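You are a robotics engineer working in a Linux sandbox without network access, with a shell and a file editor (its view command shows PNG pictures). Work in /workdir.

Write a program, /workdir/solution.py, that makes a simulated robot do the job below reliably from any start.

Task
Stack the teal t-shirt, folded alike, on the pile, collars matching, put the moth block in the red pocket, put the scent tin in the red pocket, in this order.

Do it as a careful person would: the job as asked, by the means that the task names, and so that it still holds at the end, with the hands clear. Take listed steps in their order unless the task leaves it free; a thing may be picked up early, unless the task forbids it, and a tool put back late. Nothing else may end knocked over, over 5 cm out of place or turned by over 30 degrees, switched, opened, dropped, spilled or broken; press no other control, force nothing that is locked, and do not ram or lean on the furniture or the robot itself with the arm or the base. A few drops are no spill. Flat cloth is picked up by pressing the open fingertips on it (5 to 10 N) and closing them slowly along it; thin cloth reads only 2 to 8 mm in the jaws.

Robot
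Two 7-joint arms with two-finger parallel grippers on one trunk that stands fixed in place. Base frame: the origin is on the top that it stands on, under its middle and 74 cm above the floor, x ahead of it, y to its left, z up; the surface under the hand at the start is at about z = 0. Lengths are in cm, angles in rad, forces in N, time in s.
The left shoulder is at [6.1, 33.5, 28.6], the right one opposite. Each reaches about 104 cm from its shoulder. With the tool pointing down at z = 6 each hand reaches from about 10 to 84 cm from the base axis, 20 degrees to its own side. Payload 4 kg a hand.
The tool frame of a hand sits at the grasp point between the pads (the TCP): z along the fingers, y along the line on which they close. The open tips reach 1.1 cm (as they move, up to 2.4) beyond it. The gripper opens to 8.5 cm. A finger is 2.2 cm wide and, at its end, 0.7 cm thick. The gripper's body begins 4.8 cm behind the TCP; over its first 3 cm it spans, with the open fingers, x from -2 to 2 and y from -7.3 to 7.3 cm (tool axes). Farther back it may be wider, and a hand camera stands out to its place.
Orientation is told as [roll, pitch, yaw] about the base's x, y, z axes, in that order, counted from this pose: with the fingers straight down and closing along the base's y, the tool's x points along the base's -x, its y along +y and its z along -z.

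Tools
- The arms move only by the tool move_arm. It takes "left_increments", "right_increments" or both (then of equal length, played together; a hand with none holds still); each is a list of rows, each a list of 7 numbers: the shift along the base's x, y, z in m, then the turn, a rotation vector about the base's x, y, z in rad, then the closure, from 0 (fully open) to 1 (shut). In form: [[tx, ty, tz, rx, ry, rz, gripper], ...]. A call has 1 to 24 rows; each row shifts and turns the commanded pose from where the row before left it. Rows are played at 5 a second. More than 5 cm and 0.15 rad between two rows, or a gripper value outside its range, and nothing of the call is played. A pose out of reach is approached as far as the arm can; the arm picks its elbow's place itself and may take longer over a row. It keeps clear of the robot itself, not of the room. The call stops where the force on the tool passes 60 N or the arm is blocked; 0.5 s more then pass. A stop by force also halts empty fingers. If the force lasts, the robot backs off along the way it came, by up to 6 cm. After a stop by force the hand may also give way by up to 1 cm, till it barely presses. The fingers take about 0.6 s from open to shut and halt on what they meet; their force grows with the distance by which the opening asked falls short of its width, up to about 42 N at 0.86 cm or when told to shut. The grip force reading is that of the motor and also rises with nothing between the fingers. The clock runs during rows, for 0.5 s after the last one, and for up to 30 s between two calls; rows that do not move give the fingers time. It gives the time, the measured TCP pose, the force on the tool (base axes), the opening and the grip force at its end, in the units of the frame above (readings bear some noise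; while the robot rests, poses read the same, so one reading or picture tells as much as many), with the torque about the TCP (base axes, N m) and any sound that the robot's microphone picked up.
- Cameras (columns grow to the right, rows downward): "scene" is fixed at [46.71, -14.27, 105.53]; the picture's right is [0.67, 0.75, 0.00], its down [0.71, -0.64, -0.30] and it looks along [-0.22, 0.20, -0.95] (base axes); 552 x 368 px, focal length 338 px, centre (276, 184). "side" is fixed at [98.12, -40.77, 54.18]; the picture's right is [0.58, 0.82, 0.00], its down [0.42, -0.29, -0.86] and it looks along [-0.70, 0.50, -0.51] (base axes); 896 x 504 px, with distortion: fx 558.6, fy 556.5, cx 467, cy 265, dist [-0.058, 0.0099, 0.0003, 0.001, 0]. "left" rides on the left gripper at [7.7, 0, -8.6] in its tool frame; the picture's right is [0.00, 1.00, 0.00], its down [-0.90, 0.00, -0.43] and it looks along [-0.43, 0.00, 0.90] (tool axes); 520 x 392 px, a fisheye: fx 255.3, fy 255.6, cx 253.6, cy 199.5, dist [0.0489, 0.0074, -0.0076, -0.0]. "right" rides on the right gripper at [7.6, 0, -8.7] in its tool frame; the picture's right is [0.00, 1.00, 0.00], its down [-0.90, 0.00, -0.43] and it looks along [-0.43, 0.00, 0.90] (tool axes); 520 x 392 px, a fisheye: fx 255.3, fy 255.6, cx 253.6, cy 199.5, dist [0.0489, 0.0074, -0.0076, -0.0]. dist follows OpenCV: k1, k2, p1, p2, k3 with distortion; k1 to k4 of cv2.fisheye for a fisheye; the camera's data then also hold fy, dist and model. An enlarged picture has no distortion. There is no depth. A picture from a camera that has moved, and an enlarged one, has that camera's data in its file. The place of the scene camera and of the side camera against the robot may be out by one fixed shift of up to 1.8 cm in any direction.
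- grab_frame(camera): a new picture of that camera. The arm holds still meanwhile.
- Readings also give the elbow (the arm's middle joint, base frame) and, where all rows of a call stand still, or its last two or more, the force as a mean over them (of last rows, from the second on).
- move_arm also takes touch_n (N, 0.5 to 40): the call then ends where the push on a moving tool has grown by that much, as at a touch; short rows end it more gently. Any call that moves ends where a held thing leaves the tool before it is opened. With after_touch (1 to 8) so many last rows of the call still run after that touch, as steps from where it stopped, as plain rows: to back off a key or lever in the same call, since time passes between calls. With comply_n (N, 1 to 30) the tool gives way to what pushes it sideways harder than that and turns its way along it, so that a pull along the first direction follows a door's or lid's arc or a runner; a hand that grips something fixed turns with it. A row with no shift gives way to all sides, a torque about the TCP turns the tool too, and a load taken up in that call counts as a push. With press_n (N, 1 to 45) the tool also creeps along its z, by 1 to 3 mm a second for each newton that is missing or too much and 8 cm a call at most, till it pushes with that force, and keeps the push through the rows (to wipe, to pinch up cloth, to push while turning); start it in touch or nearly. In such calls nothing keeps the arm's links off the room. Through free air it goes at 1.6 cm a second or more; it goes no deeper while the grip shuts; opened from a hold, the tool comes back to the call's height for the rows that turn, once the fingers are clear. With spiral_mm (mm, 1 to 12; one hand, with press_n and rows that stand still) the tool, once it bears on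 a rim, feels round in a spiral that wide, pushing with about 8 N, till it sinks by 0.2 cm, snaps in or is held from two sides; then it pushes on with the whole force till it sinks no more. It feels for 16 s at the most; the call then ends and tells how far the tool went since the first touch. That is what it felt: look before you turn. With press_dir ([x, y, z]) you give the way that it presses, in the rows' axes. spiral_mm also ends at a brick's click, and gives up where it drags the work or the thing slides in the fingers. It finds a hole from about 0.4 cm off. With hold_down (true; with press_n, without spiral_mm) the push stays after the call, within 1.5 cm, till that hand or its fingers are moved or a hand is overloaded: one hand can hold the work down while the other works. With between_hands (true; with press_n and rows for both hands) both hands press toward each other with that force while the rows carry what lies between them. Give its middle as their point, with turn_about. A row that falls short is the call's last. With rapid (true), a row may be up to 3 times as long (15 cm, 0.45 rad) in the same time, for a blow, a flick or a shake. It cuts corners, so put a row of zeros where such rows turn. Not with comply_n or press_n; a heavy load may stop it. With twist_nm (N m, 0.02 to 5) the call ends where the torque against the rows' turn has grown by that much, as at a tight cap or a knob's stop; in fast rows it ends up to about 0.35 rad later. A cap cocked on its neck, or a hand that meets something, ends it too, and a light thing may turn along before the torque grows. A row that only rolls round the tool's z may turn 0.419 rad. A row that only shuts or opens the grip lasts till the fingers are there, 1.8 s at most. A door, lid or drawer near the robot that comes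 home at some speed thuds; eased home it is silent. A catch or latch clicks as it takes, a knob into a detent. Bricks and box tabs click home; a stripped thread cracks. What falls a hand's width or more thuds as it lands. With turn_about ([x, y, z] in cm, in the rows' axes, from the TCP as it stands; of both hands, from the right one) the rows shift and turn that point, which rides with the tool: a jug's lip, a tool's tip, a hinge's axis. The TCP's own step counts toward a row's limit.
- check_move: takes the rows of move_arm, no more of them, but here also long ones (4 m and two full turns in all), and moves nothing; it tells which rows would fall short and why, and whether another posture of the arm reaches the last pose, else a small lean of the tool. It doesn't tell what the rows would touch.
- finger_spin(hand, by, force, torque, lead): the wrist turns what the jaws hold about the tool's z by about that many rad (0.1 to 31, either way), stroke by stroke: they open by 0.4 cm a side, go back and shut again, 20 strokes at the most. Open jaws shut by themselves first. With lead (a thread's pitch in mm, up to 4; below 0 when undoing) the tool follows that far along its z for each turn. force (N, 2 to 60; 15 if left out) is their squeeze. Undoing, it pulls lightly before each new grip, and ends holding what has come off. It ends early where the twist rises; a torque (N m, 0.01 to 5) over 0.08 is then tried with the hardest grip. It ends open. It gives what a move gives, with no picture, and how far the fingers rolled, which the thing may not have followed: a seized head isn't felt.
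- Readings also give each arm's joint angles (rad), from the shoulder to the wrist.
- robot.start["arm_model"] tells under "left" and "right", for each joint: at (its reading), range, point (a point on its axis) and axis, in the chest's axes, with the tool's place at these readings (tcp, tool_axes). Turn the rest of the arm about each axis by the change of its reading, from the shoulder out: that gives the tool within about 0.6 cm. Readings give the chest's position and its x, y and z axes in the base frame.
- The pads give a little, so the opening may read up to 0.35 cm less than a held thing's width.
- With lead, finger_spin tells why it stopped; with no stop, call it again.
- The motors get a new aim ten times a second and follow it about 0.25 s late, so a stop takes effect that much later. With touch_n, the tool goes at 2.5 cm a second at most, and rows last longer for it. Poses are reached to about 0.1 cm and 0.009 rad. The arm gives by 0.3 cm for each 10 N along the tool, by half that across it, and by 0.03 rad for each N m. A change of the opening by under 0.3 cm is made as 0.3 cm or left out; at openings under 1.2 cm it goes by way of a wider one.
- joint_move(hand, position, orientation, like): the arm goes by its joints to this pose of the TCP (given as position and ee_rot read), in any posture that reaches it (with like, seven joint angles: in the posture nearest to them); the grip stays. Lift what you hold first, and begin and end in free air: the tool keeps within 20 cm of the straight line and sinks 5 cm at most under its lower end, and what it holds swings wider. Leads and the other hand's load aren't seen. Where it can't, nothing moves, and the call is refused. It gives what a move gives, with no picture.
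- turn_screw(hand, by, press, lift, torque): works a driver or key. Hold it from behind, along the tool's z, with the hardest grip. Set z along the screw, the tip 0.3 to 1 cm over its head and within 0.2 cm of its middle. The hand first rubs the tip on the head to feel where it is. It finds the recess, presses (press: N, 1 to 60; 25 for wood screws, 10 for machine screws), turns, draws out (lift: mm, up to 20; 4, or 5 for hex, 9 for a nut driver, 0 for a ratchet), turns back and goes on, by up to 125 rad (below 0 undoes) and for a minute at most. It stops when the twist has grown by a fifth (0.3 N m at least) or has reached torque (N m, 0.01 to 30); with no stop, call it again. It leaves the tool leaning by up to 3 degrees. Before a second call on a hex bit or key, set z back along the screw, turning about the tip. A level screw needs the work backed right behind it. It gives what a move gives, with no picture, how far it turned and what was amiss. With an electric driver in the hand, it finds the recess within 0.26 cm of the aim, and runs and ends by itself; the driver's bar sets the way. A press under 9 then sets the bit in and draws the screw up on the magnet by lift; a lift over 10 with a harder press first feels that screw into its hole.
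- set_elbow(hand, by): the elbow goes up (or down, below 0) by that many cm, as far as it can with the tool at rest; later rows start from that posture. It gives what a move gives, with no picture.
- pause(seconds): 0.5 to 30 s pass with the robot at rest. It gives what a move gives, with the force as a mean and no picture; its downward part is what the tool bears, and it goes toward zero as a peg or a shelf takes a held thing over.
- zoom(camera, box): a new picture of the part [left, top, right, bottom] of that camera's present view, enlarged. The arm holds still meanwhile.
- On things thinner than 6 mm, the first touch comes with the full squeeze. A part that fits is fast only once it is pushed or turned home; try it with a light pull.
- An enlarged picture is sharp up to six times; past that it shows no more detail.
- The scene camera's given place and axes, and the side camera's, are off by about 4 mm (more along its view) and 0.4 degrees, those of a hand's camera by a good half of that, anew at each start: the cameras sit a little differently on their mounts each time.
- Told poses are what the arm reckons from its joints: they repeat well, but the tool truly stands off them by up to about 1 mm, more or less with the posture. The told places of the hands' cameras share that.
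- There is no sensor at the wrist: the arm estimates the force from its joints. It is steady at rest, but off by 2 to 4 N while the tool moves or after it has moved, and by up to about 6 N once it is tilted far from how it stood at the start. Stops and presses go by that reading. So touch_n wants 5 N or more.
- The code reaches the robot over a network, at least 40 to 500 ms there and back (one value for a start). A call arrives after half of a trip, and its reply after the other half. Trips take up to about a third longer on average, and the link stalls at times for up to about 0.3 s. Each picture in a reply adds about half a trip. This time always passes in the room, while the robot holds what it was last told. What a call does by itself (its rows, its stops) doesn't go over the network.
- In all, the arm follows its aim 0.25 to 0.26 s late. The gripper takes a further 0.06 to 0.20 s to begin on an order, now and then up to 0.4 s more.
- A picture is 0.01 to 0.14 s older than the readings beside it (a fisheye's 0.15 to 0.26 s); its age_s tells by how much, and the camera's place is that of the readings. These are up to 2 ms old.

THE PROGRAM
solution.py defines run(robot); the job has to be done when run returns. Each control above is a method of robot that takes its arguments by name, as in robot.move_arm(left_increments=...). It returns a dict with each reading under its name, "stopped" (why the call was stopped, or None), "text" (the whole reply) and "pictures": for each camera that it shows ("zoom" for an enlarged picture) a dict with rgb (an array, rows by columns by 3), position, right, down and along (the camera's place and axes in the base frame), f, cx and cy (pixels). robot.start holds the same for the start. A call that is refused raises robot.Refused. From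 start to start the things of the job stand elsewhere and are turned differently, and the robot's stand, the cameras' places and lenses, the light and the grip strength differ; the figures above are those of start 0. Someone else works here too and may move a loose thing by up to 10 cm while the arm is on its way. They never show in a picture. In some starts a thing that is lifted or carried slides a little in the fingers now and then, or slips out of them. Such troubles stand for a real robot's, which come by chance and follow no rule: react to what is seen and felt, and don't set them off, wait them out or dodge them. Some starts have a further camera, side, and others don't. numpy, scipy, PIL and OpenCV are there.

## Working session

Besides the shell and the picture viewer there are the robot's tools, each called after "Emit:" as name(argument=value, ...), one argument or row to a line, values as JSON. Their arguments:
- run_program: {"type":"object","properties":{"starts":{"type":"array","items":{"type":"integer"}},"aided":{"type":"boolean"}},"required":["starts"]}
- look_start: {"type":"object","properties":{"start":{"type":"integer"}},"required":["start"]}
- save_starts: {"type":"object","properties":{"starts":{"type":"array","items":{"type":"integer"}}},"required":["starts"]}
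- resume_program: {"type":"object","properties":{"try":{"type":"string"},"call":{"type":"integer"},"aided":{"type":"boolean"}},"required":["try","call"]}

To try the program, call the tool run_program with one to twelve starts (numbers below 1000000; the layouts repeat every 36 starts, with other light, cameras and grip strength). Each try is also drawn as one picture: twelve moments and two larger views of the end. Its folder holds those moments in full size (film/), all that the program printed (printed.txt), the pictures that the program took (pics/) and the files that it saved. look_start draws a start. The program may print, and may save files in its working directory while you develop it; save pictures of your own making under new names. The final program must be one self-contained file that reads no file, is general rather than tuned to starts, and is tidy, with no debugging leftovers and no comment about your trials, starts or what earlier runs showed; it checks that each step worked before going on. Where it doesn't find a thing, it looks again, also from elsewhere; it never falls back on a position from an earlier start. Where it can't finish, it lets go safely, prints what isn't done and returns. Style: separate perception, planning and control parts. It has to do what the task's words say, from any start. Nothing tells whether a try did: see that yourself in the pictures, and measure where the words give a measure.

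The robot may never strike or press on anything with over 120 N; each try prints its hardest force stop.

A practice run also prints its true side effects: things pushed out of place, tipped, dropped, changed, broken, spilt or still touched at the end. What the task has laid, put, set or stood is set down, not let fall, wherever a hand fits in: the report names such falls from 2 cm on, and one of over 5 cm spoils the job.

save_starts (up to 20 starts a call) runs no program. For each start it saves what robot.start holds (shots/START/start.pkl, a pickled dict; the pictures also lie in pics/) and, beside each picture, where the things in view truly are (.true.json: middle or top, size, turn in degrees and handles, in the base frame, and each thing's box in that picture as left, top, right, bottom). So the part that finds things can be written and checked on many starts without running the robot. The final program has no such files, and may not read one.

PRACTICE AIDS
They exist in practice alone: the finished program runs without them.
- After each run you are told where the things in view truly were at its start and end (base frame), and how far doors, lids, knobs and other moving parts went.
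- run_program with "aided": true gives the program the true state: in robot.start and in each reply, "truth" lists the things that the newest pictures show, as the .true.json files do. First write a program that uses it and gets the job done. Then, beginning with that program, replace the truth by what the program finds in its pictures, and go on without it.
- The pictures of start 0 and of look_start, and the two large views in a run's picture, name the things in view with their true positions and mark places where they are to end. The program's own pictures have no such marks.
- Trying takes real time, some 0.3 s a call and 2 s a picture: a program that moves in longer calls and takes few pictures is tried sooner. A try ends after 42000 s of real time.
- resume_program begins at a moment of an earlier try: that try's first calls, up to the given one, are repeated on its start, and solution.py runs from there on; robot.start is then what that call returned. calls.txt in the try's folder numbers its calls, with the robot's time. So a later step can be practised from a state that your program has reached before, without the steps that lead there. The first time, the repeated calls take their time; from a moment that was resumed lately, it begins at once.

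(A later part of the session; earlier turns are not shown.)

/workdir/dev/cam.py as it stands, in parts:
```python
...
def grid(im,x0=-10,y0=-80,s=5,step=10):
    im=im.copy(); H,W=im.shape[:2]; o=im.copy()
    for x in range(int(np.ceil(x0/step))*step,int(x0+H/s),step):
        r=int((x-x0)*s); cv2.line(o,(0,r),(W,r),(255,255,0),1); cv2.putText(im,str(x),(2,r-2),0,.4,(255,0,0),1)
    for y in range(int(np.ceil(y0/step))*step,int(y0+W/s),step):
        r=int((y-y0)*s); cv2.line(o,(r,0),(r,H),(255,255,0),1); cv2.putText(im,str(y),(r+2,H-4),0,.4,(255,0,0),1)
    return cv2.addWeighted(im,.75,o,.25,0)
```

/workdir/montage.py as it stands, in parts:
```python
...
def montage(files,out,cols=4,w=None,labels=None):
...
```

Emit:
run_program(
  starts=[8,11,4,3,6,18,0,9],
  aided=true,
)

```text
start 8: the program ran to its end; ended at 153 s after 64 calls; force stops 0; side effects: none; picture: runs/004_start8/film.png
truly, at the start (base frame, cm): teal t-shirt middle [43.7, 27.3, 3.2], its own corners (two of the hem, then the upper outer ends) [[45.4, 35.0, 0.1], [44.2, 27.8, 0.1], [32.8, 25.2, 0.1], [52.6, 30.5, 0.1]], the middle of its top edge [39.2, 19.8, 0.5], 20% lying open; moth block middle [20.4, -35.4, 1.5], turned 22.0 degrees; red pocket top [50.8, -37.4, 0.6], turned 93.0 degrees; scent tin middle [23.8, -43.8, 1.6], turned 22.0 degrees; long dish middle [22.1, -39.6, 0.6], turned 22.0 degrees; folded orange t-shirt middle [51.7, -52.6, 3.7], turned 94.0 degrees; linen tray middle [51.4, -48.9, 1.6], turned 93.0 degrees; folded blue t-shirt middle [51.3, -52.4, 1.6], turned 93.0 degrees
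truly, at the end (base frame, cm): teal t-shirt middle [56.8, -48.4, 5.3], its own corners (two of the hem, then the upper outer ends) [[56.8, -35.0, 1.5], [64.6, -32.5, 4.0], [52.1, -45.9, 5.9], [55.9, -54.2, 6.4]], the middle of its top edge [46.1, -53.9, 7.3], 33% lying open; moth block middle [20.4, -35.4, 1.5], turned 22.0 degrees; red pocket top [50.8, -37.4, 0.6], turned 93.0 degrees; scent tin middle [23.8, -43.8, 1.6], turned 22.0 degrees; folded orange t-shirt middle [51.7, -52.6, 3.7], turned 94.0 degrees; folded blue t-shirt middle [51.2, -52.4, 1.6], turned 93.0 degrees; linen tray middle [51.4, -48.9, 1.6], turned 93.0 degrees; long dish middle [22.1, -39.6, 0.6], turned 22.0 degrees
row 13 (row 13: joint 4 at its end (1 is at the shoulder); short by 3.4 cm and 0.105 rad)
[ 2294s #54] packet down rows 4 real 10 sim 1.9 stop None 
      l [63.7, 20.8, 1.8] F [1.6, -0.3, 0.3] w 6.5 q [0.3, 0.9, 0.3, 1.4, -0.5, 0.9, -1.6] 
      r [67.7, 7.8, 1.7] F [-0.1, 0.2, -0.2] w 6.54 q [0.5, 1.4, 0.0, 0.2, -0.2, 1.5, -1.8]
[ 2334s #55] packet pinch rows 7 real 40 sim 2.2 stop None 
      l [60.9, 19.8, 0.7] F [1.7, 1.3, 1.5] w 0.23 q [0.3, 0.9, 0.3, 1.5, -0.5, 0.8, -1.6] 
      r [64.9, 7.2, 0.8] F [0.3, 0.8, 3.2] w 0.3 q [0.5, 1.2, 0.0, 0.6, -0.2, 1.3, -1.7]
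[ 2406s #56] lift3 rows 9 real 72 sim 2.7 stop None 
      l [49.4, 16.2, 29.0] F [-0.8, 0.8, -1.6] w 0.23 q [0.6, 0.3, 0.5, 1.5, -0.3, 1.3, -2.0] 
      r [53.4, 3.4, 28.9] F [0.3, 0.7, -0.1] w 0.3 q [0.6, 0.7, 0.0, 0.8, -0.2, 1.6, -1.8]
   snap #57 scene {'top_z': 31.3, 'own_corners': [[40.8, 5.5, 0.1], [36.4, 9.9, 0.2], [45.8, 13.6, 21.0], [48.9, 5.3, 18.3]], 'lies_open': 0.22, 'neck': [55.0, 10.0, 28.8]}
   snap #58 side {'top_z': 31.3, 'own_corners': [[40.8, 5.5, 0.1], [36.4, 9.9, 0.2], [45.8, 13.6, 21.0], [48.9, 5.3, 18.3]], 'lies_open': 0.22, 'neck': [55.0, 10.0, 28.8]}
[ 2606s #59] lay3 rows 24 real 178 sim 7.4 stop None 
      l [47.3, -46.3, 7.5] F [0.2, 0.1, 0.6] w 0.23 q [1.2, 1.2, 0.4, 0.6, -0.6, 0.7, -2.4] 
      r [48.0, -59.5, 7.5] F [0.5, 1.4, 1.1] w 0.3 q [-0.6, 0.7, 0.1, 1.5, -0.2, 1.0, -0.7]
[ 2654s #60] lay3 rows 1 real 48 sim 1.7 stop None 
      l [45.8, -46.4, 5.9] F [0.4, 1.3, 1.9] w 0.23 q [1.2, 1.2, 0.4, 0.6, -0.6, 0.7, -2.5] 
      r [46.6, -59.5, 6.1] F [1.5, -0.8, 2.1] w 0.3 q [-0.6, 0.7, 0.1, 1.6, -0.2, 1.0, -0.7]
[ 2696s #61] release rows 6 real 42 sim 2.0 stop None 
      l [42.3, -46.6, 14.0] F [1.2, 0.8, -1.1] w 6.5 q [1.2, 1.1, 0.4, 0.7, -0.6, 0.8, -2.5] 
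      r [43.0, -59.8, 13.9] F [0.5, 0.7, -0.7] w 6.5 q [-0.6, 0.6, 0.2, 1.6, -0.2, 1.1, -0.7]
[ 2713s #62] look rows 13 real 18 sim 4.2 stop None 
      l [42.0, 14.9, 30.0] F [-0.5, 1.1, -0.4] w 8.47 q [0.9, 0.0, 0.3, 1.8, 0.2, 1.0, -0.7] 
      r [46.7, -52.6, 30.0] F [-0.3, -0.1, -0.7] w 8.51 q [-0.7, 0.2, -0.2, 1.6, -0.1, 1.2, 0.5]
   snap #63 right {'top_z': 9.4, 'own_corners': [[56.8, -35.0, 1.5], [64.6, -32.5, 4.0], [52.1, -45.9, 5.9], [55.9, -54.2, 6.4]], 'lies_open': 0.33, 'neck': [46.1, -53.9, 7.3]}
   snap #64 side {'top_z': 9.4, 'own_corners': [[56.8, -35.0, 1.5], [64.6, -32.5, 4.0], [52.1, -45.9, 5.9], [55.9, -54.2, 6.4]], 'lies_open': 0.33, 'neck': [46.1, -53.9, 7.3]}
Wed Dec 30 15:17:26 2026

start 11: the program ran to its end; ended at 140 s after 63 calls; force stops 0; side effects: none; picture: runs/004_start11/film.png
truly, at the start (base frame, cm): teal t-shirt middle [48.3, 28.5, 3.2], its own corners (two of the hem, then the upper outer ends) [[47.3, 36.4, 0.1], [48.6, 29.2, 0.1], [38.9, 22.8, 0.1], [55.6, 34.6, 0.1]], the middle of its top edge [46.8, 20.0, 0.5], 20% lying open; moth block middle [24.3, -25.2, 1.5], turned -39.0 degrees; red pocket top [52.2, -30.2, 0.6], turned 92.0 degrees; scent tin middle [18.6, -32.2, 1.6], turned -39.0 degrees; folded orange t-shirt middle [52.7, -45.4, 3.7], turned 92.0 degrees; linen tray middle [52.6, -41.7, 1.6], turned 92.0 degrees; folded blue t-shirt middle [52.3, -45.1, 1.6], turned 91.0 degrees; long dish middle [21.4, -28.7, 0.6], turned -39.0 degrees
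truly, at the end (base frame, cm): teal t-shirt middle [57.9, -41.5, 5.3], its own corners (two of the hem, then the upper outer ends) [[58.1, -28.3, 1.9], [62.2, -26.5, 4.5], [54.1, -38.5, 5.4], [55.1, -51.8, 4.9]], the middle of its top edge [47.1, -45.0, 7.5], 32% lying open; moth block middle [24.3, -25.2, 1.5], turned -39.0 degrees; red pocket top [52.2, -30.2, 0.6], turned 92.0 degrees; scent tin middle [18.6, -32.2, 1.6], turned -39.0 degrees; folded orange t-shirt middle [52.7, -45.4, 3.7], turned 92.0 degrees; folded blue t-shirt middle [52.3, -45.1, 1.6], turned 91.0 degrees; linen tray middle [52.6, -41.7, 1.6], turned 92.0 degrees; long dish middle [21.4, -28.7, 0.6], turned -39.0 degrees
 F [-0.4, 0.0, 1.1] w 6.53 q [0.5, 0.7, 0.7, 1.2, -0.6, 1.3, -1.7] 
      r [66.1, 4.3, 20.8] F [0.0, -1.9, -0.1] w 6.53 q [0.5, 1.2, 0.1, 0.0, -0.2, 1.9, -1.7] 
      ! right hand out of reach, approached as far as the arm can: row 13 (row 13: joint 4 at its end (1 is at the shoulder); short by 3.5 cm and 0.105 rad)
[ 2371s #54] packet down rows 4 real 7 sim 1.7 stop None 
      l [63.9, 20.1, 1.8] F [0.0, 0.1, -0.2] w 6.53 q [0.4, 0.9, 0.5, 1.4, -0.7, 1.0, -1.5] 
      r [68.1, 7.1, 1.8] F [-0.6, 0.0, -0.7] w 6.53 q [0.5, 1.4, 0.1, 0.2, -0.2, 1.5, -1.7]
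[ 2414s #55] packet pinch rows 7 real 44 sim 2.2 stop None 
      l [61.3, 18.9, 0.6] F [1.8, 0.4, 3.3] w 0.36 q [0.5, 0.9, 0.5, 1.5, -0.7, 0.9, -1.5] 
      r [65.3, 6.3, 0.7] F [-0.3, -2.5, 2.4] w 0.68 q [0.5, 1.2, 0.1, 0.6, -0.2, 1.3, -1.7]
[ 2484s #56] lift3 rows 9 real 69 sim 2.6 stop None 
      l [49.6, 15.1, 28.8] F [0.5, -0.9, 0.4] w 0.36 q [0.8, 0.4, 0.7, 1.5, -0.4, 1.3, -1.9] 
      r [54.0, 2.5, 28.9] F [-1.0, -0.2, 0.6] w 0.31 q [0.6, 0.7, 0.1, 0.8, -0.2, 1.6, -1.8]
   snap #57 scene {'top_z': 30.7, 'own_corners': [[39.9, 4.6, 0.1], [36.1, 5.6, 0.9], [46.6, 12.3, 18.3], [50.2, 3.9, 21.0]], 'lies_open': 0.19, 'neck': [53.5, 9.7, 28.5]}
   snap #58 side {'top_z': 30.7, 'own_corners': [[39.9, 4.6, 0.1], [36.1, 5.6, 0.9], [46.5, 12.1, 18.3], [50.3, 4.0, 21.0]], 'lies_open': 0.19, 'neck': [53.5, 9.7, 28.5]}
[ 2638s #59] lay3 rows 23 real 142 sim 5.9 stop None 
      l [47.1, -39.0, 6.0] F [1.7, 0.2, 3.4] w 0.36 q [1.2, 1.2, 0.6, 0.6, -0.7, 1.0, -2.4] 
      r [47.4, -52.1, 6.1] F [1.5, -1.2, -1.2] w 0.31 q [-0.4, 0.7, 0.2, 1.7, -0.3, 0.9, -0.8]
[ 2683s #60] release rows 6 real 44 sim 2.0 stop None 
      l [43.5, -39.1, 14.0] F [0.0, -1.6, 0.2] w 6.55 q [1.2, 1.1, 0.6, 0.7, -0.7, 1.1, -2.4] 
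      r [43.9, -52.3, 14.0] F [-1.6, -1.5, 0.7] w 6.55 q [-0.4, 0.5, 0.2, 1.7, -0.3, 1.0, -0.8]
[ 2702s #61] look rows 12 real 19 sim 3.8 stop None 
      l [42.1, 14.8, 30.0] F [-0.5, -1.6, -0.1] w 8.37 q [1.1, 0.0, 0.5, 1.8, 0.2, 1.0, -0.6] 
      r [47.8, -45.4, 30.0] F [0.6, -2.2, 0.5] w 8.37 q [-0.4, 0.2, -0.1, 1.6, -0.1, 1.1, 0.3]
   snap #62 right {'top_z': 10.1, 'own_corners': [[58.1, -28.3, 1.9], [62.2, -26.5, 4.5], [54.1, -38.5, 5.4], [55.1, -51.8, 4.9]], 'lies_open': 0.32, 'neck': [47.1, -45.0, 7.5]}
   snap #63 side {'top_z': 10.1, 'own_corners': [[58.1, -28.3, 1.9], [62.2, -26.5, 4.5], [54.1, -38.5, 5.4], [55.1, -51.8, 4.9]], 'lies_open': 0.32, 'neck': [47.1, -45.0, 7.5]}
Wed Dec 30 15:16:21 2026

start 4: the program ran to its end; ended at 167 s after 79 calls; force stops 0; side effects: none; picture: runs/004_start4/film.png
truly, at the start (base frame, cm): teal t-shirt middle [53.3, 28.7, 3.2], its own corners (two of the hem, then the upper outer ends) [[52.1, 36.6, 0.1], [53.6, 29.4, 0.1], [44.0, 22.8, 0.1], [60.5, 35.0, 0.1]], the middle of its top edge [51.9, 20.1, 0.5], 21% lying open; moth block middle [26.0, -59.0, 1.5], turned 179.0 degrees; red pocket top [54.9, -30.3, 0.6], turned 81.0 degrees; scent tin middle [26.1, -50.0, 1.6], turned 179.0 degrees; long dish middle [26.1, -54.5, 0.6], turned 179.0 degrees
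truly, at the end (base frame, cm): teal t-shirt middle [62.0, -30.8, 3.8], its own corners (two of the hem, then the upper outer ends) [[68.0, -22.7, 2.1], [57.8, -23.9, 1.5], [54.3, -40.6, 4.9], [73.5, -23.1, -1.6]], the middle of its top edge [59.8, -38.0, 7.8], 35% lying open; moth block middle [26.0, -59.0, 1.5], turned 179.0 degrees; red pocket top [54.9, -30.3, 0.6], turned 81.0 degrees; scent tin middle [26.1, -50.0, 1.6], turned 179.0 degrees; folded orange t-shirt middle [52.5, -45.3, 3.7], turned 81.0 degrees; folded blue t-shirt middle [52.5, -44.2, 1.6], turned 80.0 degrees; linen tray middle [53.1, -41.6, 1.6], turned 81.0 degrees; long dish middle [26.1, -54.5, 0.6], turned 179.0 degrees
4, -1.3, 0.5] w 6.53 q [0.3, 0.7, 0.4, 1.1, -0.4, 1.3, -1.7] 
      r [67.5, 5.7, 20.1] F [-1.0, -0.1, 0.0] w 6.53 q [0.4, 1.2, 0.2, 0.0, -0.5, 1.8, -1.8] 
      ! right hand out of reach, approached as far as the arm can: row 13 (row 13: joint 4 at its end (1 is at the shoulder); short by 0.8 cm and 0.017 rad)
[ 2471s #70] packet down rows 4 real 28 sim 2.6 stop None 
      l [65.2, 19.6, 1.7] F [0.3, -1.9, 0.5] w 6.53 q [0.3, 0.9, 0.3, 1.3, -0.5, 0.9, -1.6] 
      r [68.0, 6.2, 2.0] F [0.1, -0.9, 0.4] w 6.53 q [0.5, 1.3, 0.2, 0.6, -0.5, 1.3, -1.7]
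[ 2519s #71] packet pinch rows 7 real 48 sim 2.2 stop None 
      l [62.3, 18.8, 0.9] F [0.3, -0.3, 0.4] w 0.26 q [0.3, 0.9, 0.3, 1.4, -0.5, 0.9, -1.6] 
      r [65.0, 5.8, 1.5] F [0.0, -0.3, -0.4] w 0.0 q [0.5, 1.2, 0.2, 0.8, -0.5, 1.2, -1.6]
[ 2588s #72] lift3 rows 9 real 69 sim 3.3 stop None 
      l [50.5, 16.3, 29.0] F [0.0, -1.7, 0.5] w 0.26 q [0.6, 0.4, 0.4, 1.4, -0.3, 1.3, -1.9] 
      r [53.2, 3.2, 28.8] F [0.0, -0.6, 0.0] w 0.0 q [0.7, 0.7, 0.3, 0.9, -0.3, 1.5, -1.8]
   snap #73 scene {'top_z': 30.1, 'own_corners': [[55.1, 12.4, 3.6], [46.2, 12.1, 2.0], [47.9, 15.3, 20.9], [52.9, 17.8, 1.5]], 'lies_open': 0.22, 'neck': [56.0, 20.7, 19.5]}
   snap #74 side {'top_z': 30.1, 'own_corners': [[55.1, 12.4, 3.6], [46.2, 12.1, 2.0], [47.9, 15.3, 20.9], [52.9, 17.8, 1.5]], 'lies_open': 0.22, 'neck': [56.0, 20.7, 19.5]}
[ 2700s #75] lay3 rows 24 real 100 sim 6.4 stop None 
      l [48.1, -37.9, 5.9] F [-1.9, -2.8, 1.2] w 0.26 q [1.1, 1.2, 0.3, 0.6, -0.5, 1.0, -2.2] 
      r [46.1, -51.0, 6.0] F [-0.7, -0.7, 0.4] w 0.0 q [-0.3, 0.6, 0.4, 1.8, -0.5, 0.8, -0.8]
[ 2725s #76] release rows 6 real 25 sim 2.0 stop None 
      l [44.7, -37.3, 14.0] F [-1.5, -1.7, -0.2] w 6.46 q [1.1, 1.1, 0.3, 0.7, -0.5, 1.1, -2.3] 
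      r [42.6, -50.5, 14.0] F [-0.2, -1.0, 0.6] w 6.56 q [-0.3, 0.4, 0.4, 1.8, -0.4, 1.0, -0.9]
[ 2733s #77] look rows 12 real 8 sim 3.9 stop None 
      l [42.0, 14.9, 30.0] F [-0.2, -1.6, 0.2] w 8.51 q [0.9, 0.0, 0.3, 1.8, 0.2, 1.0, -0.7] 
      r [47.6, -45.4, 30.0] F [-0.9, -0.7, -0.1] w 8.35 q [-0.3, 0.2, 0.1, 1.7, -0.1, 1.1, 0.4]
   snap #78 right {'top_z': 9.2, 'own_corners': [[68.0, -22.7, 2.1], [57.8, -23.9, 1.5], [54.3, -40.6, 4.9], [73.5, -23.1, -1.6]], 'lies_open': 0.35, 'neck': [59.8, -38.0, 7.8]}
   snap #79 side {'top_z': 9.2, 'own_corners': [[68.0, -22.7, 2.1], [57.8, -23.9, 1.5], [54.3, -40.6, 4.9], [73.5, -23.1, -1.6]], 'lies_open': 0.35, 'neck': [59.8, -38.0, 7.8]}
Wed Dec 30 15:16:55 2026

start 3: the program ran to its end; ended at 128 s after 63 calls; force stops 0; side effects: none; picture: runs/004_start3/film.png
truly, at the start (base frame, cm): teal t-shirt middle [47.1, 30.6, 3.2], its own corners (two of the hem, then the upper outer ends) [[44.8, 38.3, 0.1], [47.3, 31.4, 0.1], [38.6, 23.6, 0.1], [53.3, 37.8, 0.1]], the middle of its top edge [46.8, 22.0, 0.5], 21% lying open; moth block middle [21.4, -38.2, 1.5], turned 15.0 degrees; red pocket top [55.6, -22.8, 0.6], turned 89.0 degrees; scent tin middle [23.7, -46.9, 1.6], turned 15.0 degrees; long dish middle [22.6, -42.6, 0.6], turned 15.0 degrees
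truly, at the end (base frame, cm): teal t-shirt middle [63.9, -25.5, 3.7], its own corners (two of the hem, then the upper outer ends) [[67.1, -6.6, 0.2], [57.9, -15.7, 0.2], [56.7, -36.9, 6.7], [73.0, -29.2, -4.2]], the middle of its top edge [60.3, -31.6, 8.2], 36% lying open; moth block middle [21.4, -38.2, 1.5], turned 15.0 degrees; red pocket top [55.6, -22.8, 0.6], turned 89.0 degrees; scent tin middle [23.7, -46.9, 1.6], turned 15.0 degrees; folded orange t-shirt middle [55.4, -38.1, 3.7], turned 89.0 degrees; folded blue t-shirt middle [55.2, -37.5, 1.6], turned 88.0 degrees; linen tray middle [55.4, -34.3, 1.6], turned 89.0 degrees; long dish middle [22.6, -42.6, 0.6], turned 15.0 degrees
6] 
      ! right hand out of reach, approached as far as the arm can: row 13 (row 13: joint 4 at its end (1 is at the shoulder); short by 1.6 cm and 0.035 rad)
[ 2210s #54] packet down rows 5 real 16 sim 4.2 stop None 
      l [61.6, 23.9, 1.7] F [0.3, -0.1, 0.8] w 6.62 q [0.4, 0.9, 0.5, 1.5, -0.7, 0.9, -1.5] 
      r [66.2, 10.5, 4.7] F [-1.1, -1.6, -0.4] w 6.48 q [0.6, 1.4, 0.1, 0.0, -0.3, 1.6, -1.7] 
      ! right hand out of reach, approached as far as the arm can: row 5 (row 5: joint 4 at its end (1 is at the shoulder); short by 3.0 cm and 0.017 rad)
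[ 2252s #55] packet pinch rows 7 real 41 sim 2.0 stop None 
      l [58.9, 22.6, 1.0] F [-0.3, 0.0, 3.3] w 0.25 q [0.4, 0.9, 0.5, 1.6, -0.8, 0.8, -1.5] 
      r [63.5, 9.6, 4.0] F [0.1, -0.6, -0.6] w 0.0 q [0.6, 1.2, 0.1, 0.6, -0.3, 1.3, -1.7]
[ 2313s #56] lift3 rows 9 real 61 sim 3.1 stop None 
      l [47.4, 17.7, 29.0] F [0.3, -0.9, 0.7] w 0.25 q [0.8, 0.3, 0.8, 1.6, -0.3, 1.3, -2.0] 
      r [52.7, 5.0, 28.9] F [0.3, -0.9, 0.9] w 0.0 q [0.7, 0.7, 0.1, 0.8, -0.2, 1.6, -1.7]
   snap #57 scene {'top_z': 30.4, 'own_corners': [[57.4, 15.5, 1.1], [45.0, 6.3, 0.7], [46.3, 13.4, 20.4], [49.7, 21.1, 2.6]], 'lies_open': 0.17, 'neck': [46.7, 26.0, 20.8]}
   snap #58 side {'top_z': 30.4, 'own_corners': [[57.4, 15.5, 1.1], [45.0, 6.3, 0.7], [46.4, 13.4, 20.3], [49.7, 21.1, 2.6]], 'lies_open': 0.17, 'neck': [46.6, 25.9, 20.8]}
[ 2421s #59] lay3 rows 23 real 103 sim 5.5 stop None 
      l [50.2, -31.1, 6.0] F [0.1, -0.2, 2.4] w 0.25 q [1.1, 1.2, 0.6, 0.6, -0.7, 1.2, -2.3] 
      r [49.9, -44.9, 6.0] F [-0.6, -0.3, 0.3] w 0.0 q [-0.2, 0.7, 0.2, 1.7, -0.4, 0.8, -0.9]
[ 2466s #60] release rows 6 real 45 sim 1.9 stop None 
      l [46.6, -31.1, 13.9] F [0.0, -0.1, 0.4] w 6.52 q [1.1, 1.1, 0.6, 0.6, -0.6, 1.3, -2.3] 
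      r [46.4, -44.8, 14.0] F [-2.4, -0.3, 0.2] w 6.55 q [-0.2, 0.5, 0.3, 1.8, -0.3, 1.0, -1.0]
[ 2478s #61] look rows 11 real 11 sim 2.8 stop None 
      l [42.0, 15.1, 30.0] F [-0.1, 0.3, 1.9] w 8.32 q [0.9, 0.0, 0.4, 1.8, 0.2, 1.0, -0.7] 
      r [50.5, -38.1, 30.1] F [-1.0, -1.3, 0.2] w 8.53 q [-0.2, 0.2, -0.0, 1.6, -0.0, 1.1, 0.1]
   snap #62 right {'top_z': 9.1, 'own_corners': [[67.1, -6.6, 0.2], [57.9, -15.7, 0.2], [56.7, -36.9, 6.7], [73.0, -29.2, -4.2]], 'lies_open': 0.36, 'neck': [60.3, -31.6, 8.2]}
   snap #63 side {'top_z': 9.1, 'own_corners': [[67.1, -6.6, 0.2], [57.9, -15.7, 0.2], [56.7, -36.9, 6.7], [73.0, -29.2, -4.2]], 'lies_open': 0.36, 'neck': [60.3, -31.6, 8.2]}
Wed Dec 30 15:12:40 2026

start 6: the program ran to its end; ended at 165 s after 79 calls; force stops 0; side effects: none; picture: runs/004_start6/film.png
truly, at the start (base frame, cm): teal t-shirt middle [40.9, 29.0, 3.2], its own corners (two of the hem, then the upper outer ends) [[39.5, 36.8, 0.1], [41.1, 29.7, 0.1], [31.6, 23.0, 0.1], [47.9, 35.4, 0.1]], the middle of its top edge [39.5, 20.4, 0.5], 21% lying open; moth block middle [25.7, -43.4, 1.5], turned 179.0 degrees; red pocket top [54.5, -20.9, 0.6], turned 85.0 degrees; scent tin middle [25.9, -34.4, 1.6], turned 179.0 degrees; folded orange t-shirt middle [53.2, -36.1, 3.7], turned 85.0 degrees; folded blue t-shirt middle [53.1, -35.2, 1.6], turned 84.0 degrees; linen tray middle [53.5, -32.3, 1.6], turned 85.0 degrees; long dish middle [25.8, -38.9, 0.6], turned 179.0 degrees
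truly, at the end (base frame, cm): teal t-shirt middle [52.4, 11.6, 1.4], its own corners (two of the hem, then the upper outer ends) [[54.9, 12.8, 1.9], [47.3, 4.0, 4.7], [55.3, 17.9, 1.8], [56.8, 11.3, 2.1]], the middle of its top edge [65.9, 20.5, 0.2], 34% lying open; moth block middle [25.7, -43.4, 1.5], turned 179.0 degrees; red pocket top [54.5, -20.9, 0.6], turned 85.0 degrees; scent tin middle [25.9, -34.4, 1.6], turned 179.0 degrees; folded orange t-shirt middle [53.2, -36.1, 3.7], turned 85.0 degrees; folded blue t-shirt middle [53.1, -35.2, 1.6], turned 84.0 degrees; linen tray middle [53.5, -32.3, 1.6], turned 85.0 degrees; long dish middle [25.8, -38.9, 0.6], turned 179.0 degrees
.8 q [0.6, 1.2, 0.7, 0.0, -0.8, 1.9, -1.5] 
      ! right hand out of reach, approached as far as the arm can: row 13 (row 13: joint 4 at its end (1 is at the shoulder); short by 2.8 cm and 0.07 rad)
[ 2664s #70] packet down rows 5 real 8 sim 2.7 stop None 
      l [61.1, 23.8, 5.7] F [1.8, 0.8, 0.9] w 6.48 q [0.3, 0.8, 0.3, 1.5, -0.5, 0.8, -1.7] 
      r [65.9, 9.6, 9.5] F [0.0, 1.5, -0.7] w 6.53 q [0.6, 1.4, 0.8, 0.0, -1.0, 1.7, -1.6] 
      ! right hand out of reach, approached as far as the arm can: row 4 (row 4: joint 4 at its end (1 is at the shoulder); short by 4.1 cm and 0.035 rad)
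[ 2670s #71] packet pinch rows 7 real 5 sim 2.1 stop None 
      l [58.4, 22.4, 5.1] F [3.2, 1.3, 0.5] w 0.0 q [0.3, 0.7, 0.3, 1.6, -0.5, 0.8, -1.7] 
      r [63.1, 8.4, 8.9] F [1.3, 1.1, -0.8] w 0.0 q [0.8, 1.2, 0.8, 0.6, -0.9, 1.5, -1.4]
[ 2678s #72] lift3 rows 9 real 8 sim 2.7 stop None 
      l [46.7, 16.8, 29.1] F [1.6, -0.6, -0.2] w 0.0 q [0.6, 0.2, 0.4, 1.6, -0.2, 1.2, -2.1] 
      r [53.2, 3.4, 29.0] F [0.5, 1.7, -1.3] w 0.0 q [0.9, 0.8, 0.9, 0.8, -0.8, 1.8, -1.4]
   snap #73 scene {'top_z': 5.1, 'own_corners': [[54.9, 12.8, 1.9], [47.3, 4.0, 4.7], [55.3, 17.9, 1.8], [56.8, 11.3, 2.1]], 'lies_open': 0.34, 'neck': [65.9, 20.5, 0.2]}
   snap #74 side {'top_z': 5.1, 'own_corners': [[54.9, 12.8, 1.9], [47.3, 4.0, 4.7], [55.3, 17.9, 1.8], [56.8, 11.3, 2.1]], 'lies_open': 0.34, 'neck': [65.9, 20.5, 0.2]}
[ 2698s #75] lay3 rows 22 real 16 sim 5.8 stop None 
      l [48.4, -28.2, 6.0] F [2.5, 0.4, -1.2] w 0.0 q [1.0, 1.2, 0.3, 0.6, -0.4, 1.2, -2.3] 
      r [47.2, -43.0, 6.0] F [-0.2, 2.6, -0.5] w 0.0 q [0.3, 0.8, 1.0, 1.9, -0.9, 1.1, -0.4]
[ 2702s #76] release rows 6 real 4 sim 1.9 stop None 
      l [44.9, -27.9, 13.9] F [2.6, 0.8, -2.1] w 6.48 q [1.0, 1.0, 0.3, 0.7, -0.3, 1.3, -2.3] 
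      r [43.7, -42.6, 14.1] F [0.0, 1.8, -0.3] w 6.53 q [0.4, 0.6, 1.1, 1.9, -0.7, 1.2, -0.5]
[ 2709s #77] look rows 12 real 8 sim 3.8 stop None 
      l [42.0, 15.0, 30.0] F [1.5, 0.4, -0.5] w 8.52 q [0.8, 0.0, 0.2, 1.8, 0.2, 1.0, -0.7] 
      r [48.2, -36.2, 30.0] F [0.6, 2.6, -0.8] w 8.4 q [0.7, 0.2, 0.9, 1.7, -0.2, 1.1, 0.3]
   snap #78 right {'top_z': 5.1, 'own_corners': [[54.9, 12.8, 1.9], [47.3, 4.0, 4.7], [55.3, 17.9, 1.8], [56.8, 11.3, 2.1]], 'lies_open': 0.34, 'neck': [65.9, 20.5, 0.2]}
   snap #79 side {'top_z': 5.1, 'own_corners': [[54.9, 12.8, 1.9], [47.3, 4.0, 4.7], [55.3, 17.9, 1.8], [56.8, 11.3, 2.1]], 'lies_open': 0.34, 'neck': [65.9, 20.5, 0.2]}
Wed Dec 30 15:16:32 2026

start 18: the program ran to its end; ended at 128 s after 63 calls; force stops 0; side effects: none; picture: runs/004_start18/film.png
truly, at the start (base frame, cm): teal t-shirt middle [51.6, 32.0, 3.2], its own corners (two of the hem, then the upper outer ends) [[54.3, 39.4, 0.1], [52.2, 32.5, 0.1], [40.6, 31.3, 0.1], [60.9, 34.0, 0.1]], the middle of its top edge [46.2, 25.2, 0.5], 21% lying open; moth block middle [25.5, -34.7, 1.5], turned -6.0 degrees; red pocket top [47.6, -33.4, 0.6], turned 109.0 degrees; scent tin middle [24.6, -43.6, 1.6], turned -6.0 degrees; linen tray middle [51.3, -44.3, 1.6], turned 109.0 degrees; folded orange t-shirt middle [52.5, -47.8, 3.7], turned 109.0 degrees; folded blue t-shirt middle [52.1, -47.6, 1.6], turned 108.0 degrees; long dish middle [25.1, -39.1, 0.6], turned -6.0 degrees
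truly, at the end (base frame, cm): teal t-shirt middle [57.4, -33.6, 4.2], its own corners (two of the hem, then the upper outer ends) [[58.8, -25.3, 0.4], [54.7, -25.8, 0.3], [57.0, -47.9, 5.7], [65.4, -31.4, 0.3]], the middle of its top edge [51.8, -45.5, 7.3], 32% lying open; moth block middle [25.5, -34.7, 1.5], turned -6.0 degrees; red pocket top [47.6, -33.4, 0.6], turned 109.0 degrees; scent tin middle [24.6, -43.6, 1.6], turned -6.0 degrees; folded orange t-shirt middle [52.5, -47.8, 3.7], turned 109.0 degrees; folded blue t-shirt middle [52.1, -47.6, 1.6], turned 108.0 degrees; linen tray middle [51.3, -44.3, 1.6], turned 109.0 degrees; long dish middle [25.1, -39.1, 0.6], turned -6.0 degrees
1.2, -1.5, 0.1] w 6.52 q [0.5, 0.7, 0.6, 1.2, -0.6, 1.3, -1.7] 
      r [66.3, 3.9, 20.7] F [0.5, -1.9, 0.0] w 6.52 q [0.5, 1.2, -0.1, 0.0, -0.1, 1.8, -1.7] 
      ! right hand out of reach, approached as far as the arm can: row 13 (row 13: joint 4 at its end (1 is at the shoulder); short by 3.1 cm and 0.087 rad)
[ 2217s #54] packet down rows 4 real 12 sim 1.7 stop None 
      l [64.0, 19.3, 1.7] F [-0.4, -0.4, -0.1] w 6.52 q [0.4, 0.9, 0.5, 1.4, -0.7, 1.0, -1.6] 
      r [68.1, 6.3, 1.8] F [0.1, -0.8, 0.3] w 6.52 q [0.5, 1.4, -0.1, 0.3, -0.1, 1.5, -1.8]
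[ 2257s #55] packet pinch rows 7 real 40 sim 2.0 stop None 
      l [61.2, 18.2, 0.5] F [1.9, -1.2, 2.4] w 0.43 q [0.5, 0.9, 0.5, 1.5, -0.7, 0.9, -1.5] 
      r [65.2, 5.5, 1.0] F [1.1, -1.5, 1.0] w 0.0 q [0.5, 1.2, -0.1, 0.7, -0.1, 1.2, -1.7]
[ 2322s #56] lift3 rows 10 real 65 sim 3.3 stop None 
      l [49.7, 14.5, 28.7] F [0.4, -0.5, -0.9] w 0.4 q [0.8, 0.4, 0.7, 1.5, -0.4, 1.3, -1.9] 
      r [53.8, 1.9, 29.0] F [-0.4, -2.8, -0.2] w 0.0 q [0.5, 0.7, -0.1, 0.9, -0.1, 1.6, -1.8]
   snap #57 scene {'top_z': 30.5, 'own_corners': [[49.0, 0.4, 0.5], [42.8, 1.1, 0.5], [55.3, 9.0, 18.3], [49.6, 10.3, 17.6]], 'lies_open': 0.17, 'neck': [52.6, 16.9, 24.3]}
   snap #58 side {'top_z': 30.5, 'own_corners': [[49.0, 0.4, 0.5], [42.8, 1.1, 0.5], [55.3, 9.1, 18.3], [49.7, 10.3, 17.6]], 'lies_open': 0.17, 'neck': [52.6, 16.9, 24.3]}
[ 2458s #59] lay3 rows 23 real 132 sim 5.4 stop None 
      l [45.2, -43.3, 6.1] F [0.6, -1.9, 2.7] w 0.4 q [1.2, 1.2, 0.6, 0.6, -0.7, 0.9, -2.7] 
      r [49.5, -55.9, 6.0] F [0.7, -0.6, 1.4] w 0.0 q [-0.6, 0.8, -0.1, 1.5, -0.1, 1.0, -0.7]
[ 2516s #60] release rows 6 real 58 sim 2.5 stop None 
      l [41.9, -44.4, 13.8] F [0.8, -1.3, 0.0] w 6.52 q [1.3, 1.2, 0.6, 0.5, -0.7, 1.1, -2.8] 
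      r [46.2, -57.0, 13.9] F [-0.1, -0.7, -0.5] w 6.52 q [-0.6, 0.6, -0.0, 1.5, -0.1, 1.1, -0.6]
[ 2527s #61] look rows 14 real 11 sim 3.9 stop None 
      l [42.0, 15.0, 30.0] F [0.7, -0.9, 0.7] w 8.35 q [1.1, 0.0, 0.5, 1.8, 0.2, 1.0, -0.6] 
      r [47.5, -47.7, 29.9] F [-1.3, -0.7, 0.0] w 8.51 q [-0.7, 0.2, -0.4, 1.6, 0.0, 1.1, 0.3]
   snap #62 right {'top_z': 9.2, 'own_corners': [[58.8, -25.3, 0.4], [54.7, -25.8, 0.3], [57.0, -47.9, 5.7], [65.4, -31.4, 0.3]], 'lies_open': 0.32, 'neck': [51.8, -45.5, 7.3]}
   snap #63 side {'top_z': 9.2, 'own_corners': [[58.8, -25.3, 0.4], [54.7, -25.8, 0.3], [57.0, -47.9, 5.7], [65.4, -31.4, 0.3]], 'lies_open': 0.32, 'neck': [51.8, -45.5, 7.3]}
Wed Dec 30 15:14:18 2026

start 0: the program ran to its end; ended at 75 s after 24 calls; force stops 0; side effects: none; picture: runs/004_start0/film.png
truly, at the start (base frame, cm): teal t-shirt middle [43.9, 45.5, 3.2], its own corners (two of the hem, then the upper outer ends) [[45.9, 53.2, 0.1], [44.4, 46.1, 0.1], [32.9, 43.9, 0.1], [52.9, 48.4, 0.1]], the middle of its top edge [39.1, 38.3, 0.5], 20% lying open; moth block middle [25.6, -16.8, 1.5], turned -180.0 degrees; red pocket top [51.9, -8.9, 0.6], turned 91.0 degrees; scent tin middle [25.6, -7.8, 1.6], turned -180.0 degrees; long dish middle [25.6, -12.3, 0.6], turned -180.0 degrees; linen tray middle [52.1, -20.4, 1.6], turned 91.0 degrees; folded orange t-shirt middle [52.2, -24.1, 3.7], turned 92.0 degrees; folded blue t-shirt middle [51.9, -23.7, 1.6], turned 90.0 degrees
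truly, at the end (base frame, cm): teal t-shirt middle [49.2, 21.0, 0.9], its own corners (two of the hem, then the upper outer ends) [[66.1, 4.8, 0.6], [34.9, 2.3, 0.4], [26.5, 26.1, 0.1], [67.2, 27.7, 2.0]], the middle of its top edge [48.3, 18.3, 0.6], 63% lying open; moth block middle [25.6, -16.8, 1.5], turned -180.0 degrees; red pocket top [51.9, -8.9, 0.6], turned 91.0 degrees; scent tin middle [25.6, -7.8, 1.6], turned -180.0 degrees; folded orange t-shirt middle [52.2, -24.1, 3.7], turned 92.0 degrees; folded blue t-shirt middle [51.9, -23.7, 1.6], turned 90.0 degrees; linen tray middle [52.1, -20.4, 1.6], turned 91.0 degrees; long dish middle [25.6, -12.3, 0.6], turned -180.0 degrees
.31660901183268
[ 1356s #15] hem above rows 12 real 10 sim 4.1 stop None 
      l [37.6, 5.3, 25.3] F [0.0, 0.7, -1.2] w 4.25 q [1.6, 0.5, 1.4, 1.7, -0.5, 1.4, -0.2] 
      r [59.4, -2.1, 22.2] F [0.8, 0.9, -0.8] w 4.29 q [0.9, 0.9, 1.1, 1.0, -0.7, 1.5, -0.1] 
      ! left hand out of reach, approached as far as the arm can: row 7 (row 7: the arm would meet the other arm; short by 0.9 cm and 0.0 rad)
[ 1362s #16] hem down rows 6 real 6 sim 2.7 stop None 
      l [37.6, 5.4, 25.3] F [0.0, 0.7, -1.2] w 3.03 q [1.6, 0.5, 1.4, 1.7, -0.5, 1.4, -0.2] 
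      r [60.3, -0.8, 18.6] F [-0.4, 0.2, 0.3] w 2.96 q [0.7, 0.8, 0.4, 1.0, -0.3, 1.4, -0.3] 
      ! left hand out of reach, approached as far as the arm can: row 1 (row 1: the arm would meet the other arm; short by 4.1 cm and 0.0 rad)
[ 1369s #17] hem pinch rows 7 real 7 sim 2.0 stop None 
      l [37.6, 6.6, 24.2] F [0.4, 0.9, -0.9] w 0.0 q [1.6, 0.5, 1.4, 1.7, -0.5, 1.3, -0.2] 
      r [60.3, 0.4, 16.8] F [1.0, 0.7, -1.4] w 0.0 q [0.7, 0.9, 0.4, 0.9, -0.3, 1.3, -0.3]
[ 1387s #18] lift2 rows 16 real 18 sim 4.6 stop None 
      l [65.1, 45.3, 45.0] F [1.4, -0.1, -2.0] w 0.0 q [0.1, 0.6, 0.9, 0.6, -0.6, 1.8, 1.6] 
      r [75.7, 23.2, 45.0] F [-0.9, -0.2, -1.8] w 0.0 q [0.8, 0.8, 0.5, 0.6, -0.6, 0.8, -1.6]
   snap #19 scene {'top_z': 4.3, 'own_corners': [[66.1, 4.8, 0.6], [34.9, 2.1, 0.7], [26.5, 26.1, 0.1], [67.2, 27.7, 2.0]], 'lies_open': 0.63, 'neck': [48.3, 18.2, 0.6]}
[ 1431s #20] lay2 rows 15 real 42 sim 4.7 stop None 
      l [24.0, 24.9, 0.9] F [0.2, 0.5, -0.4] w 0.0 q [1.0, 0.6, 0.8, 2.5, -0.8, 0.5, 1.6] 
      r [34.2, 3.8, 1.0] F [0.0, 1.1, -0.8] w 0.0 q [1.2, 0.8, 0.5, 1.8, -0.5, 0.7, -1.6]
[ 1460s #21] release rows 5 real 29 sim 2.4 stop None 
      l [22.2, 24.1, 8.0] F [0.6, 0.8, -1.9] w 5.03 q [1.3, 0.4, 1.1, 2.4, -0.5, 0.8, 1.3] 
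      r [32.3, 2.8, 7.9] F [-0.6, -0.1, -1.6] w 5.03 q [1.3, 0.6, 0.6, 1.8, -0.4, 0.8, -1.7]
[ 1469s #22] look rows 4 real 10 sim 3.7 stop None 
      l [39.9, 22.1, 39.9] F [0.2, 1.8, -1.2] w 8.51 q [1.7, 0.4, 1.9, 1.5, -0.4, 1.6, 0.2] 
      r [41.9, -27.9, 30.0] F [-0.6, 0.4, -0.7] w 8.51 q [1.1, -0.2, 0.8, 2.0, 0.2, 1.0, -0.4]
   snap #23 left {'top_z': 4.3, 'own_corners': [[66.1, 4.8, 0.6], [34.9, 2.3, 0.4], [26.5, 26.1, 0.1], [67.2, 27.7, 2.0]], 'lies_open': 0.63, 'neck': [48.3, 18.3, 0.6]}
   snap #24 side {'top_z': 4.3, 'own_corners': [[66.1, 4.8, 0.6], [34.9, 2.3, 0.4], [26.5, 26.1, 0.1], [67.2, 27.7, 2.0]], 'lies_open': 0.63, 'neck': [48.3, 18.3, 0.6]}
not flat

start 9: the program ran to its end; ended at 104 s after 44 calls; force stops 0; side effects: none; picture: runs/004_start9/film.png
truly, at the start (base frame, cm): teal t-shirt middle [35.9, 39.0, 3.2], its own corners (two of the hem, then the upper outer ends) [[36.4, 46.9, 0.1], [36.3, 39.6, 0.1], [25.5, 35.3, 0.1], [44.2, 43.5, 0.1]], the middle of its top edge [32.6, 31.0, 0.5], 21% lying open; moth block middle [7.5, -12.6, 1.5], turned 70.0 degrees; red pocket top [40.3, -18.4, 0.6], turned 95.0 degrees; scent tin middle [15.9, -15.7, 1.6], turned 70.0 degrees; linen tray middle [41.3, -29.8, 1.6], turned 95.0 degrees; folded orange t-shirt middle [41.7, -33.6, 3.7], turned 96.0 degrees; folded blue t-shirt middle [41.3, -33.5, 1.6], turned 95.0 degrees
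truly, at the end (base frame, cm): teal t-shirt middle [41.0, 12.6, 0.7], its own corners (two of the hem, then the upper outer ends) [[26.5, -7.3, 0.2], [19.6, 11.1, 3.1], [47.8, 20.8, 1.3], [54.7, 1.7, 0.4]], the middle of its top edge [56.9, 24.1, 0.2], 67% lying open; moth block middle [7.5, -12.6, 1.5], turned 70.0 degrees; red pocket top [40.3, -18.4, 0.6], turned 95.0 degrees; scent tin middle [15.9, -15.7, 1.6], turned 70.0 degrees; folded orange t-shirt middle [41.7, -33.6, 3.7], turned 96.0 degrees; folded blue t-shirt middle [41.3, -33.5, 1.6], turned 95.0 degrees; linen tray middle [41.3, -29.8, 1.6], turned 95.0 degrees
7.6, 0.2], [15.9, 20.4, 0.2], [41.0, 34.3, 0.8], [54.7, 1.7, 0.4]], 'lies_open': 0.9, 'neck': [57.0, 24.0, 0.2]}
   snap #34 side {'top_z': 2.8, 'own_corners': [[26.7, -7.6, 0.2], [15.9, 20.4, 0.2], [41.0, 34.3, 0.8], [54.7, 1.7, 0.4]], 'lies_open': 0.9, 'neck': [57.0, 24.0, 0.2]}
[ 1823s #35] side1 above rows 14 real 11 sim 5.3 stop None 
      l [41.3, 33.8, 8.0] F [1.2, 0.7, -0.9] w 3.96 q [2.2, -1.1, 1.5, 2.1, 1.2, 1.4, -1.6] 
      r [18.5, 19.6, 8.2] F [0.2, 0.1, 0.6] w 3.53 q [1.1, 0.8, -0.4, 1.4, 0.3, 1.0, -1.1]
[ 1837s #36] side1 down rows 2 real 14 sim 1.3 stop None 
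      l [41.2, 33.9, 0.7] F [1.4, -0.1, 0.2] w 4.0 q [2.3, -1.2, 1.7, 2.2, 1.4, 1.3, -1.7] 
      r [18.4, 19.7, 0.7] F [-1.6, 1.2, 0.6] w 3.53 q [1.2, 0.9, -0.3, 1.5, 0.3, 0.8, -1.1]
[ 1935s #37] side1 pinch rows 7 real 98 sim 3.1 stop None 
      l [42.0, 32.4, 0.4] F [0.2, 1.5, 7.2] w 0.43 q [2.3, -1.2, 1.7, 2.2, 1.4, 1.3, -1.8] 
      r [19.0, 18.5, 0.4] F [-0.3, 2.9, 6.1] w 0.36 q [1.1, 0.9, -0.3, 1.5, 0.3, 0.8, -1.1]
[ 1991s #38] fold rows 6 real 56 sim 2.1 stop None 
      l [47.4, 21.2, 1.2] F [0.3, 0.2, 0.4] w 0.43 q [2.6, -1.2, 1.8, 1.9, 1.3, 1.3, -1.8] 
      r [22.7, 11.0, 1.2] F [-0.8, 0.9, 4.4] w 0.36 q [1.0, 0.8, -0.3, 1.8, 0.4, 0.7, -1.1]
   snap #39 right {'top_z': 3.6, 'own_corners': [[26.5, -7.2, 0.2], [19.3, 11.9, 2.3], [47.6, 21.5, 0.5], [54.7, 1.7, 0.4]], 'lies_open': 0.67, 'neck': [56.9, 24.1, 0.2]}
   snap #40 left {'top_z': 3.6, 'own_corners': [[26.5, -7.2, 0.2], [19.3, 11.9, 2.3], [47.6, 21.5, 0.5], [54.7, 1.7, 0.4]], 'lies_open': 0.67, 'neck': [56.9, 24.1, 0.2]}
[ 2066s #41] release rows 7 real 54 sim 3.7 stop None 
      l [49.8, 16.8, 8.9] F [1.0, -0.9, -1.5] w 5.04 q [2.7, -1.1, 1.7, 1.8, 1.2, 1.4, -1.8] 
      r [25.0, 6.5, 8.9] F [-0.8, -0.5, 1.4] w 5.0 q [0.9, 0.6, -0.4, 1.8, 0.3, 0.8, -0.9]
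[ 2070s #42] look rows 4 real 4 sim 2.0 stop None 
      l [35.8, 15.0, 40.0] F [0.5, -0.2, -0.6] w 8.53 q [2.7, -0.7, 1.1, 1.5, 0.7, 1.9, -1.4] 
      r [41.9, -28.1, 30.0] F [0.6, 0.0, 2.2] w 8.53 q [0.2, -0.1, -0.0, 1.9, 0.1, 1.0, -0.2]
   snap #43 left {'top_z': 4.4, 'own_corners': [[26.5, -7.3, 0.2], [19.6, 11.1, 3.1], [47.8, 20.8, 1.3], [54.7, 1.7, 0.4]], 'lies_open': 0.67, 'neck': [56.9, 24.1, 0.2]}
   snap #44 side {'top_z': 4.4, 'own_corners': [[26.5, -7.3, 0.2], [19.6, 11.1, 3.1], [47.8, 20.8, 1.3], [54.7, 1.7, 0.4]], 'lies_open': 0.67, 'neck': [56.9, 24.1, 0.2]}
strip [41.39872742  8.91696739] [0.90398642 0.42756117] 42.38474730433586 28.17261512390786
```

```bash
ls /workdir/runs /workdir/runs/004*
```

```text
/workdir/runs:
002_start0
003_start3
003_start6
003_start8
004_start0
004_start11
004_start18
004_start3
004_start4
004_start6
004_start8
004_start9

/workdir/runs/004_start0:
a_cuffs.png
b_flat.png
calls.txt
film
film.png
pics
printed.txt
solution.py

/workdir/runs/004_start11:
a_cuffs.png
b_flat.png
c_side-1.png
c_side1.png
calls.txt
d_half.png
e_pile.png
film
film.png
pics
printed.txt
solution.py

/workdir/runs/004_start18:
a_cuffs.png
b_flat.png
c_side-1.png
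c_side1.png
calls.txt
d_half.png
e_pile.png
film
film.png
pics
printed.txt
solution.py

/workdir/runs/004_start3:
a_cuffs.png
b_flat.png
c_side-1.png
c_side1.png
calls.txt
d_half.png
e_pile.png
film
film.png
pics
printed.txt
solution.py

/workdir/runs/004_start4:
a_cuffs.png
b_flat.png
c_cuff-1.png
c_cuff1.png
c_side-1.png
c_side1.png
calls.txt
d_half.png
e_pile.png
film
film.png
pics
printed.txt
solution.py

/workdir/runs/004_start6:
a_cuffs.png
b_flat.png
c_cuff-1.png
c_cuff1.png
c_side-1.png
c_side1.png
calls.txt
d_half.png
e_pile.png
film
film.png
pics
printed.txt
solution.py

/workdir/runs/004_start8:
a_cuffs.png
b_flat.png
c_side-1.png
c_side1.png
calls.txt
d_half.png
e_pile.png
film
film.png
pics
printed.txt
solution.py

/workdir/runs/004_start9:
a_cuffs.png
b_flat.png
c_side-1.png
c_side1.png
calls.txt
film
film.png
pics
printed.txt
solution.py
```

```bash
cd /workdir; cat > dev/sheet.py <<'E'
import sys,os,glob; sys.path[:0]=['/workdir','/workdir/dev']
from cam import *; from montage import montage
run=sys.argv[1]; starts=sys.argv[2].split(','); names=sys.argv[3].split(',')
ims=[];lab=[]
for s in starts:
    for n in names:
        f=f'runs/{run}_start{s}/{n}.png'
        if not os.path.exists(f): ims.append(np.zeros((10,10,3),np.uint8)); lab.append(''); continue
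        im=np.array(Image.open(f)); y0=-70 if n.startswith('e_') else -22
        ims.append(grid(im[50:380,(y0+75)*5:(y0+75+76)*5],10,y0,5)); lab.append(f'{s} {n}')
montage(ims,'tmp/m.png',len(names),labels=lab)
E
python3 dev/sheet.py 004 8,11,3,18,9 a_cuffs,b_flat,c_side-1,c_side1,d_half
```

```text
(no output)
```

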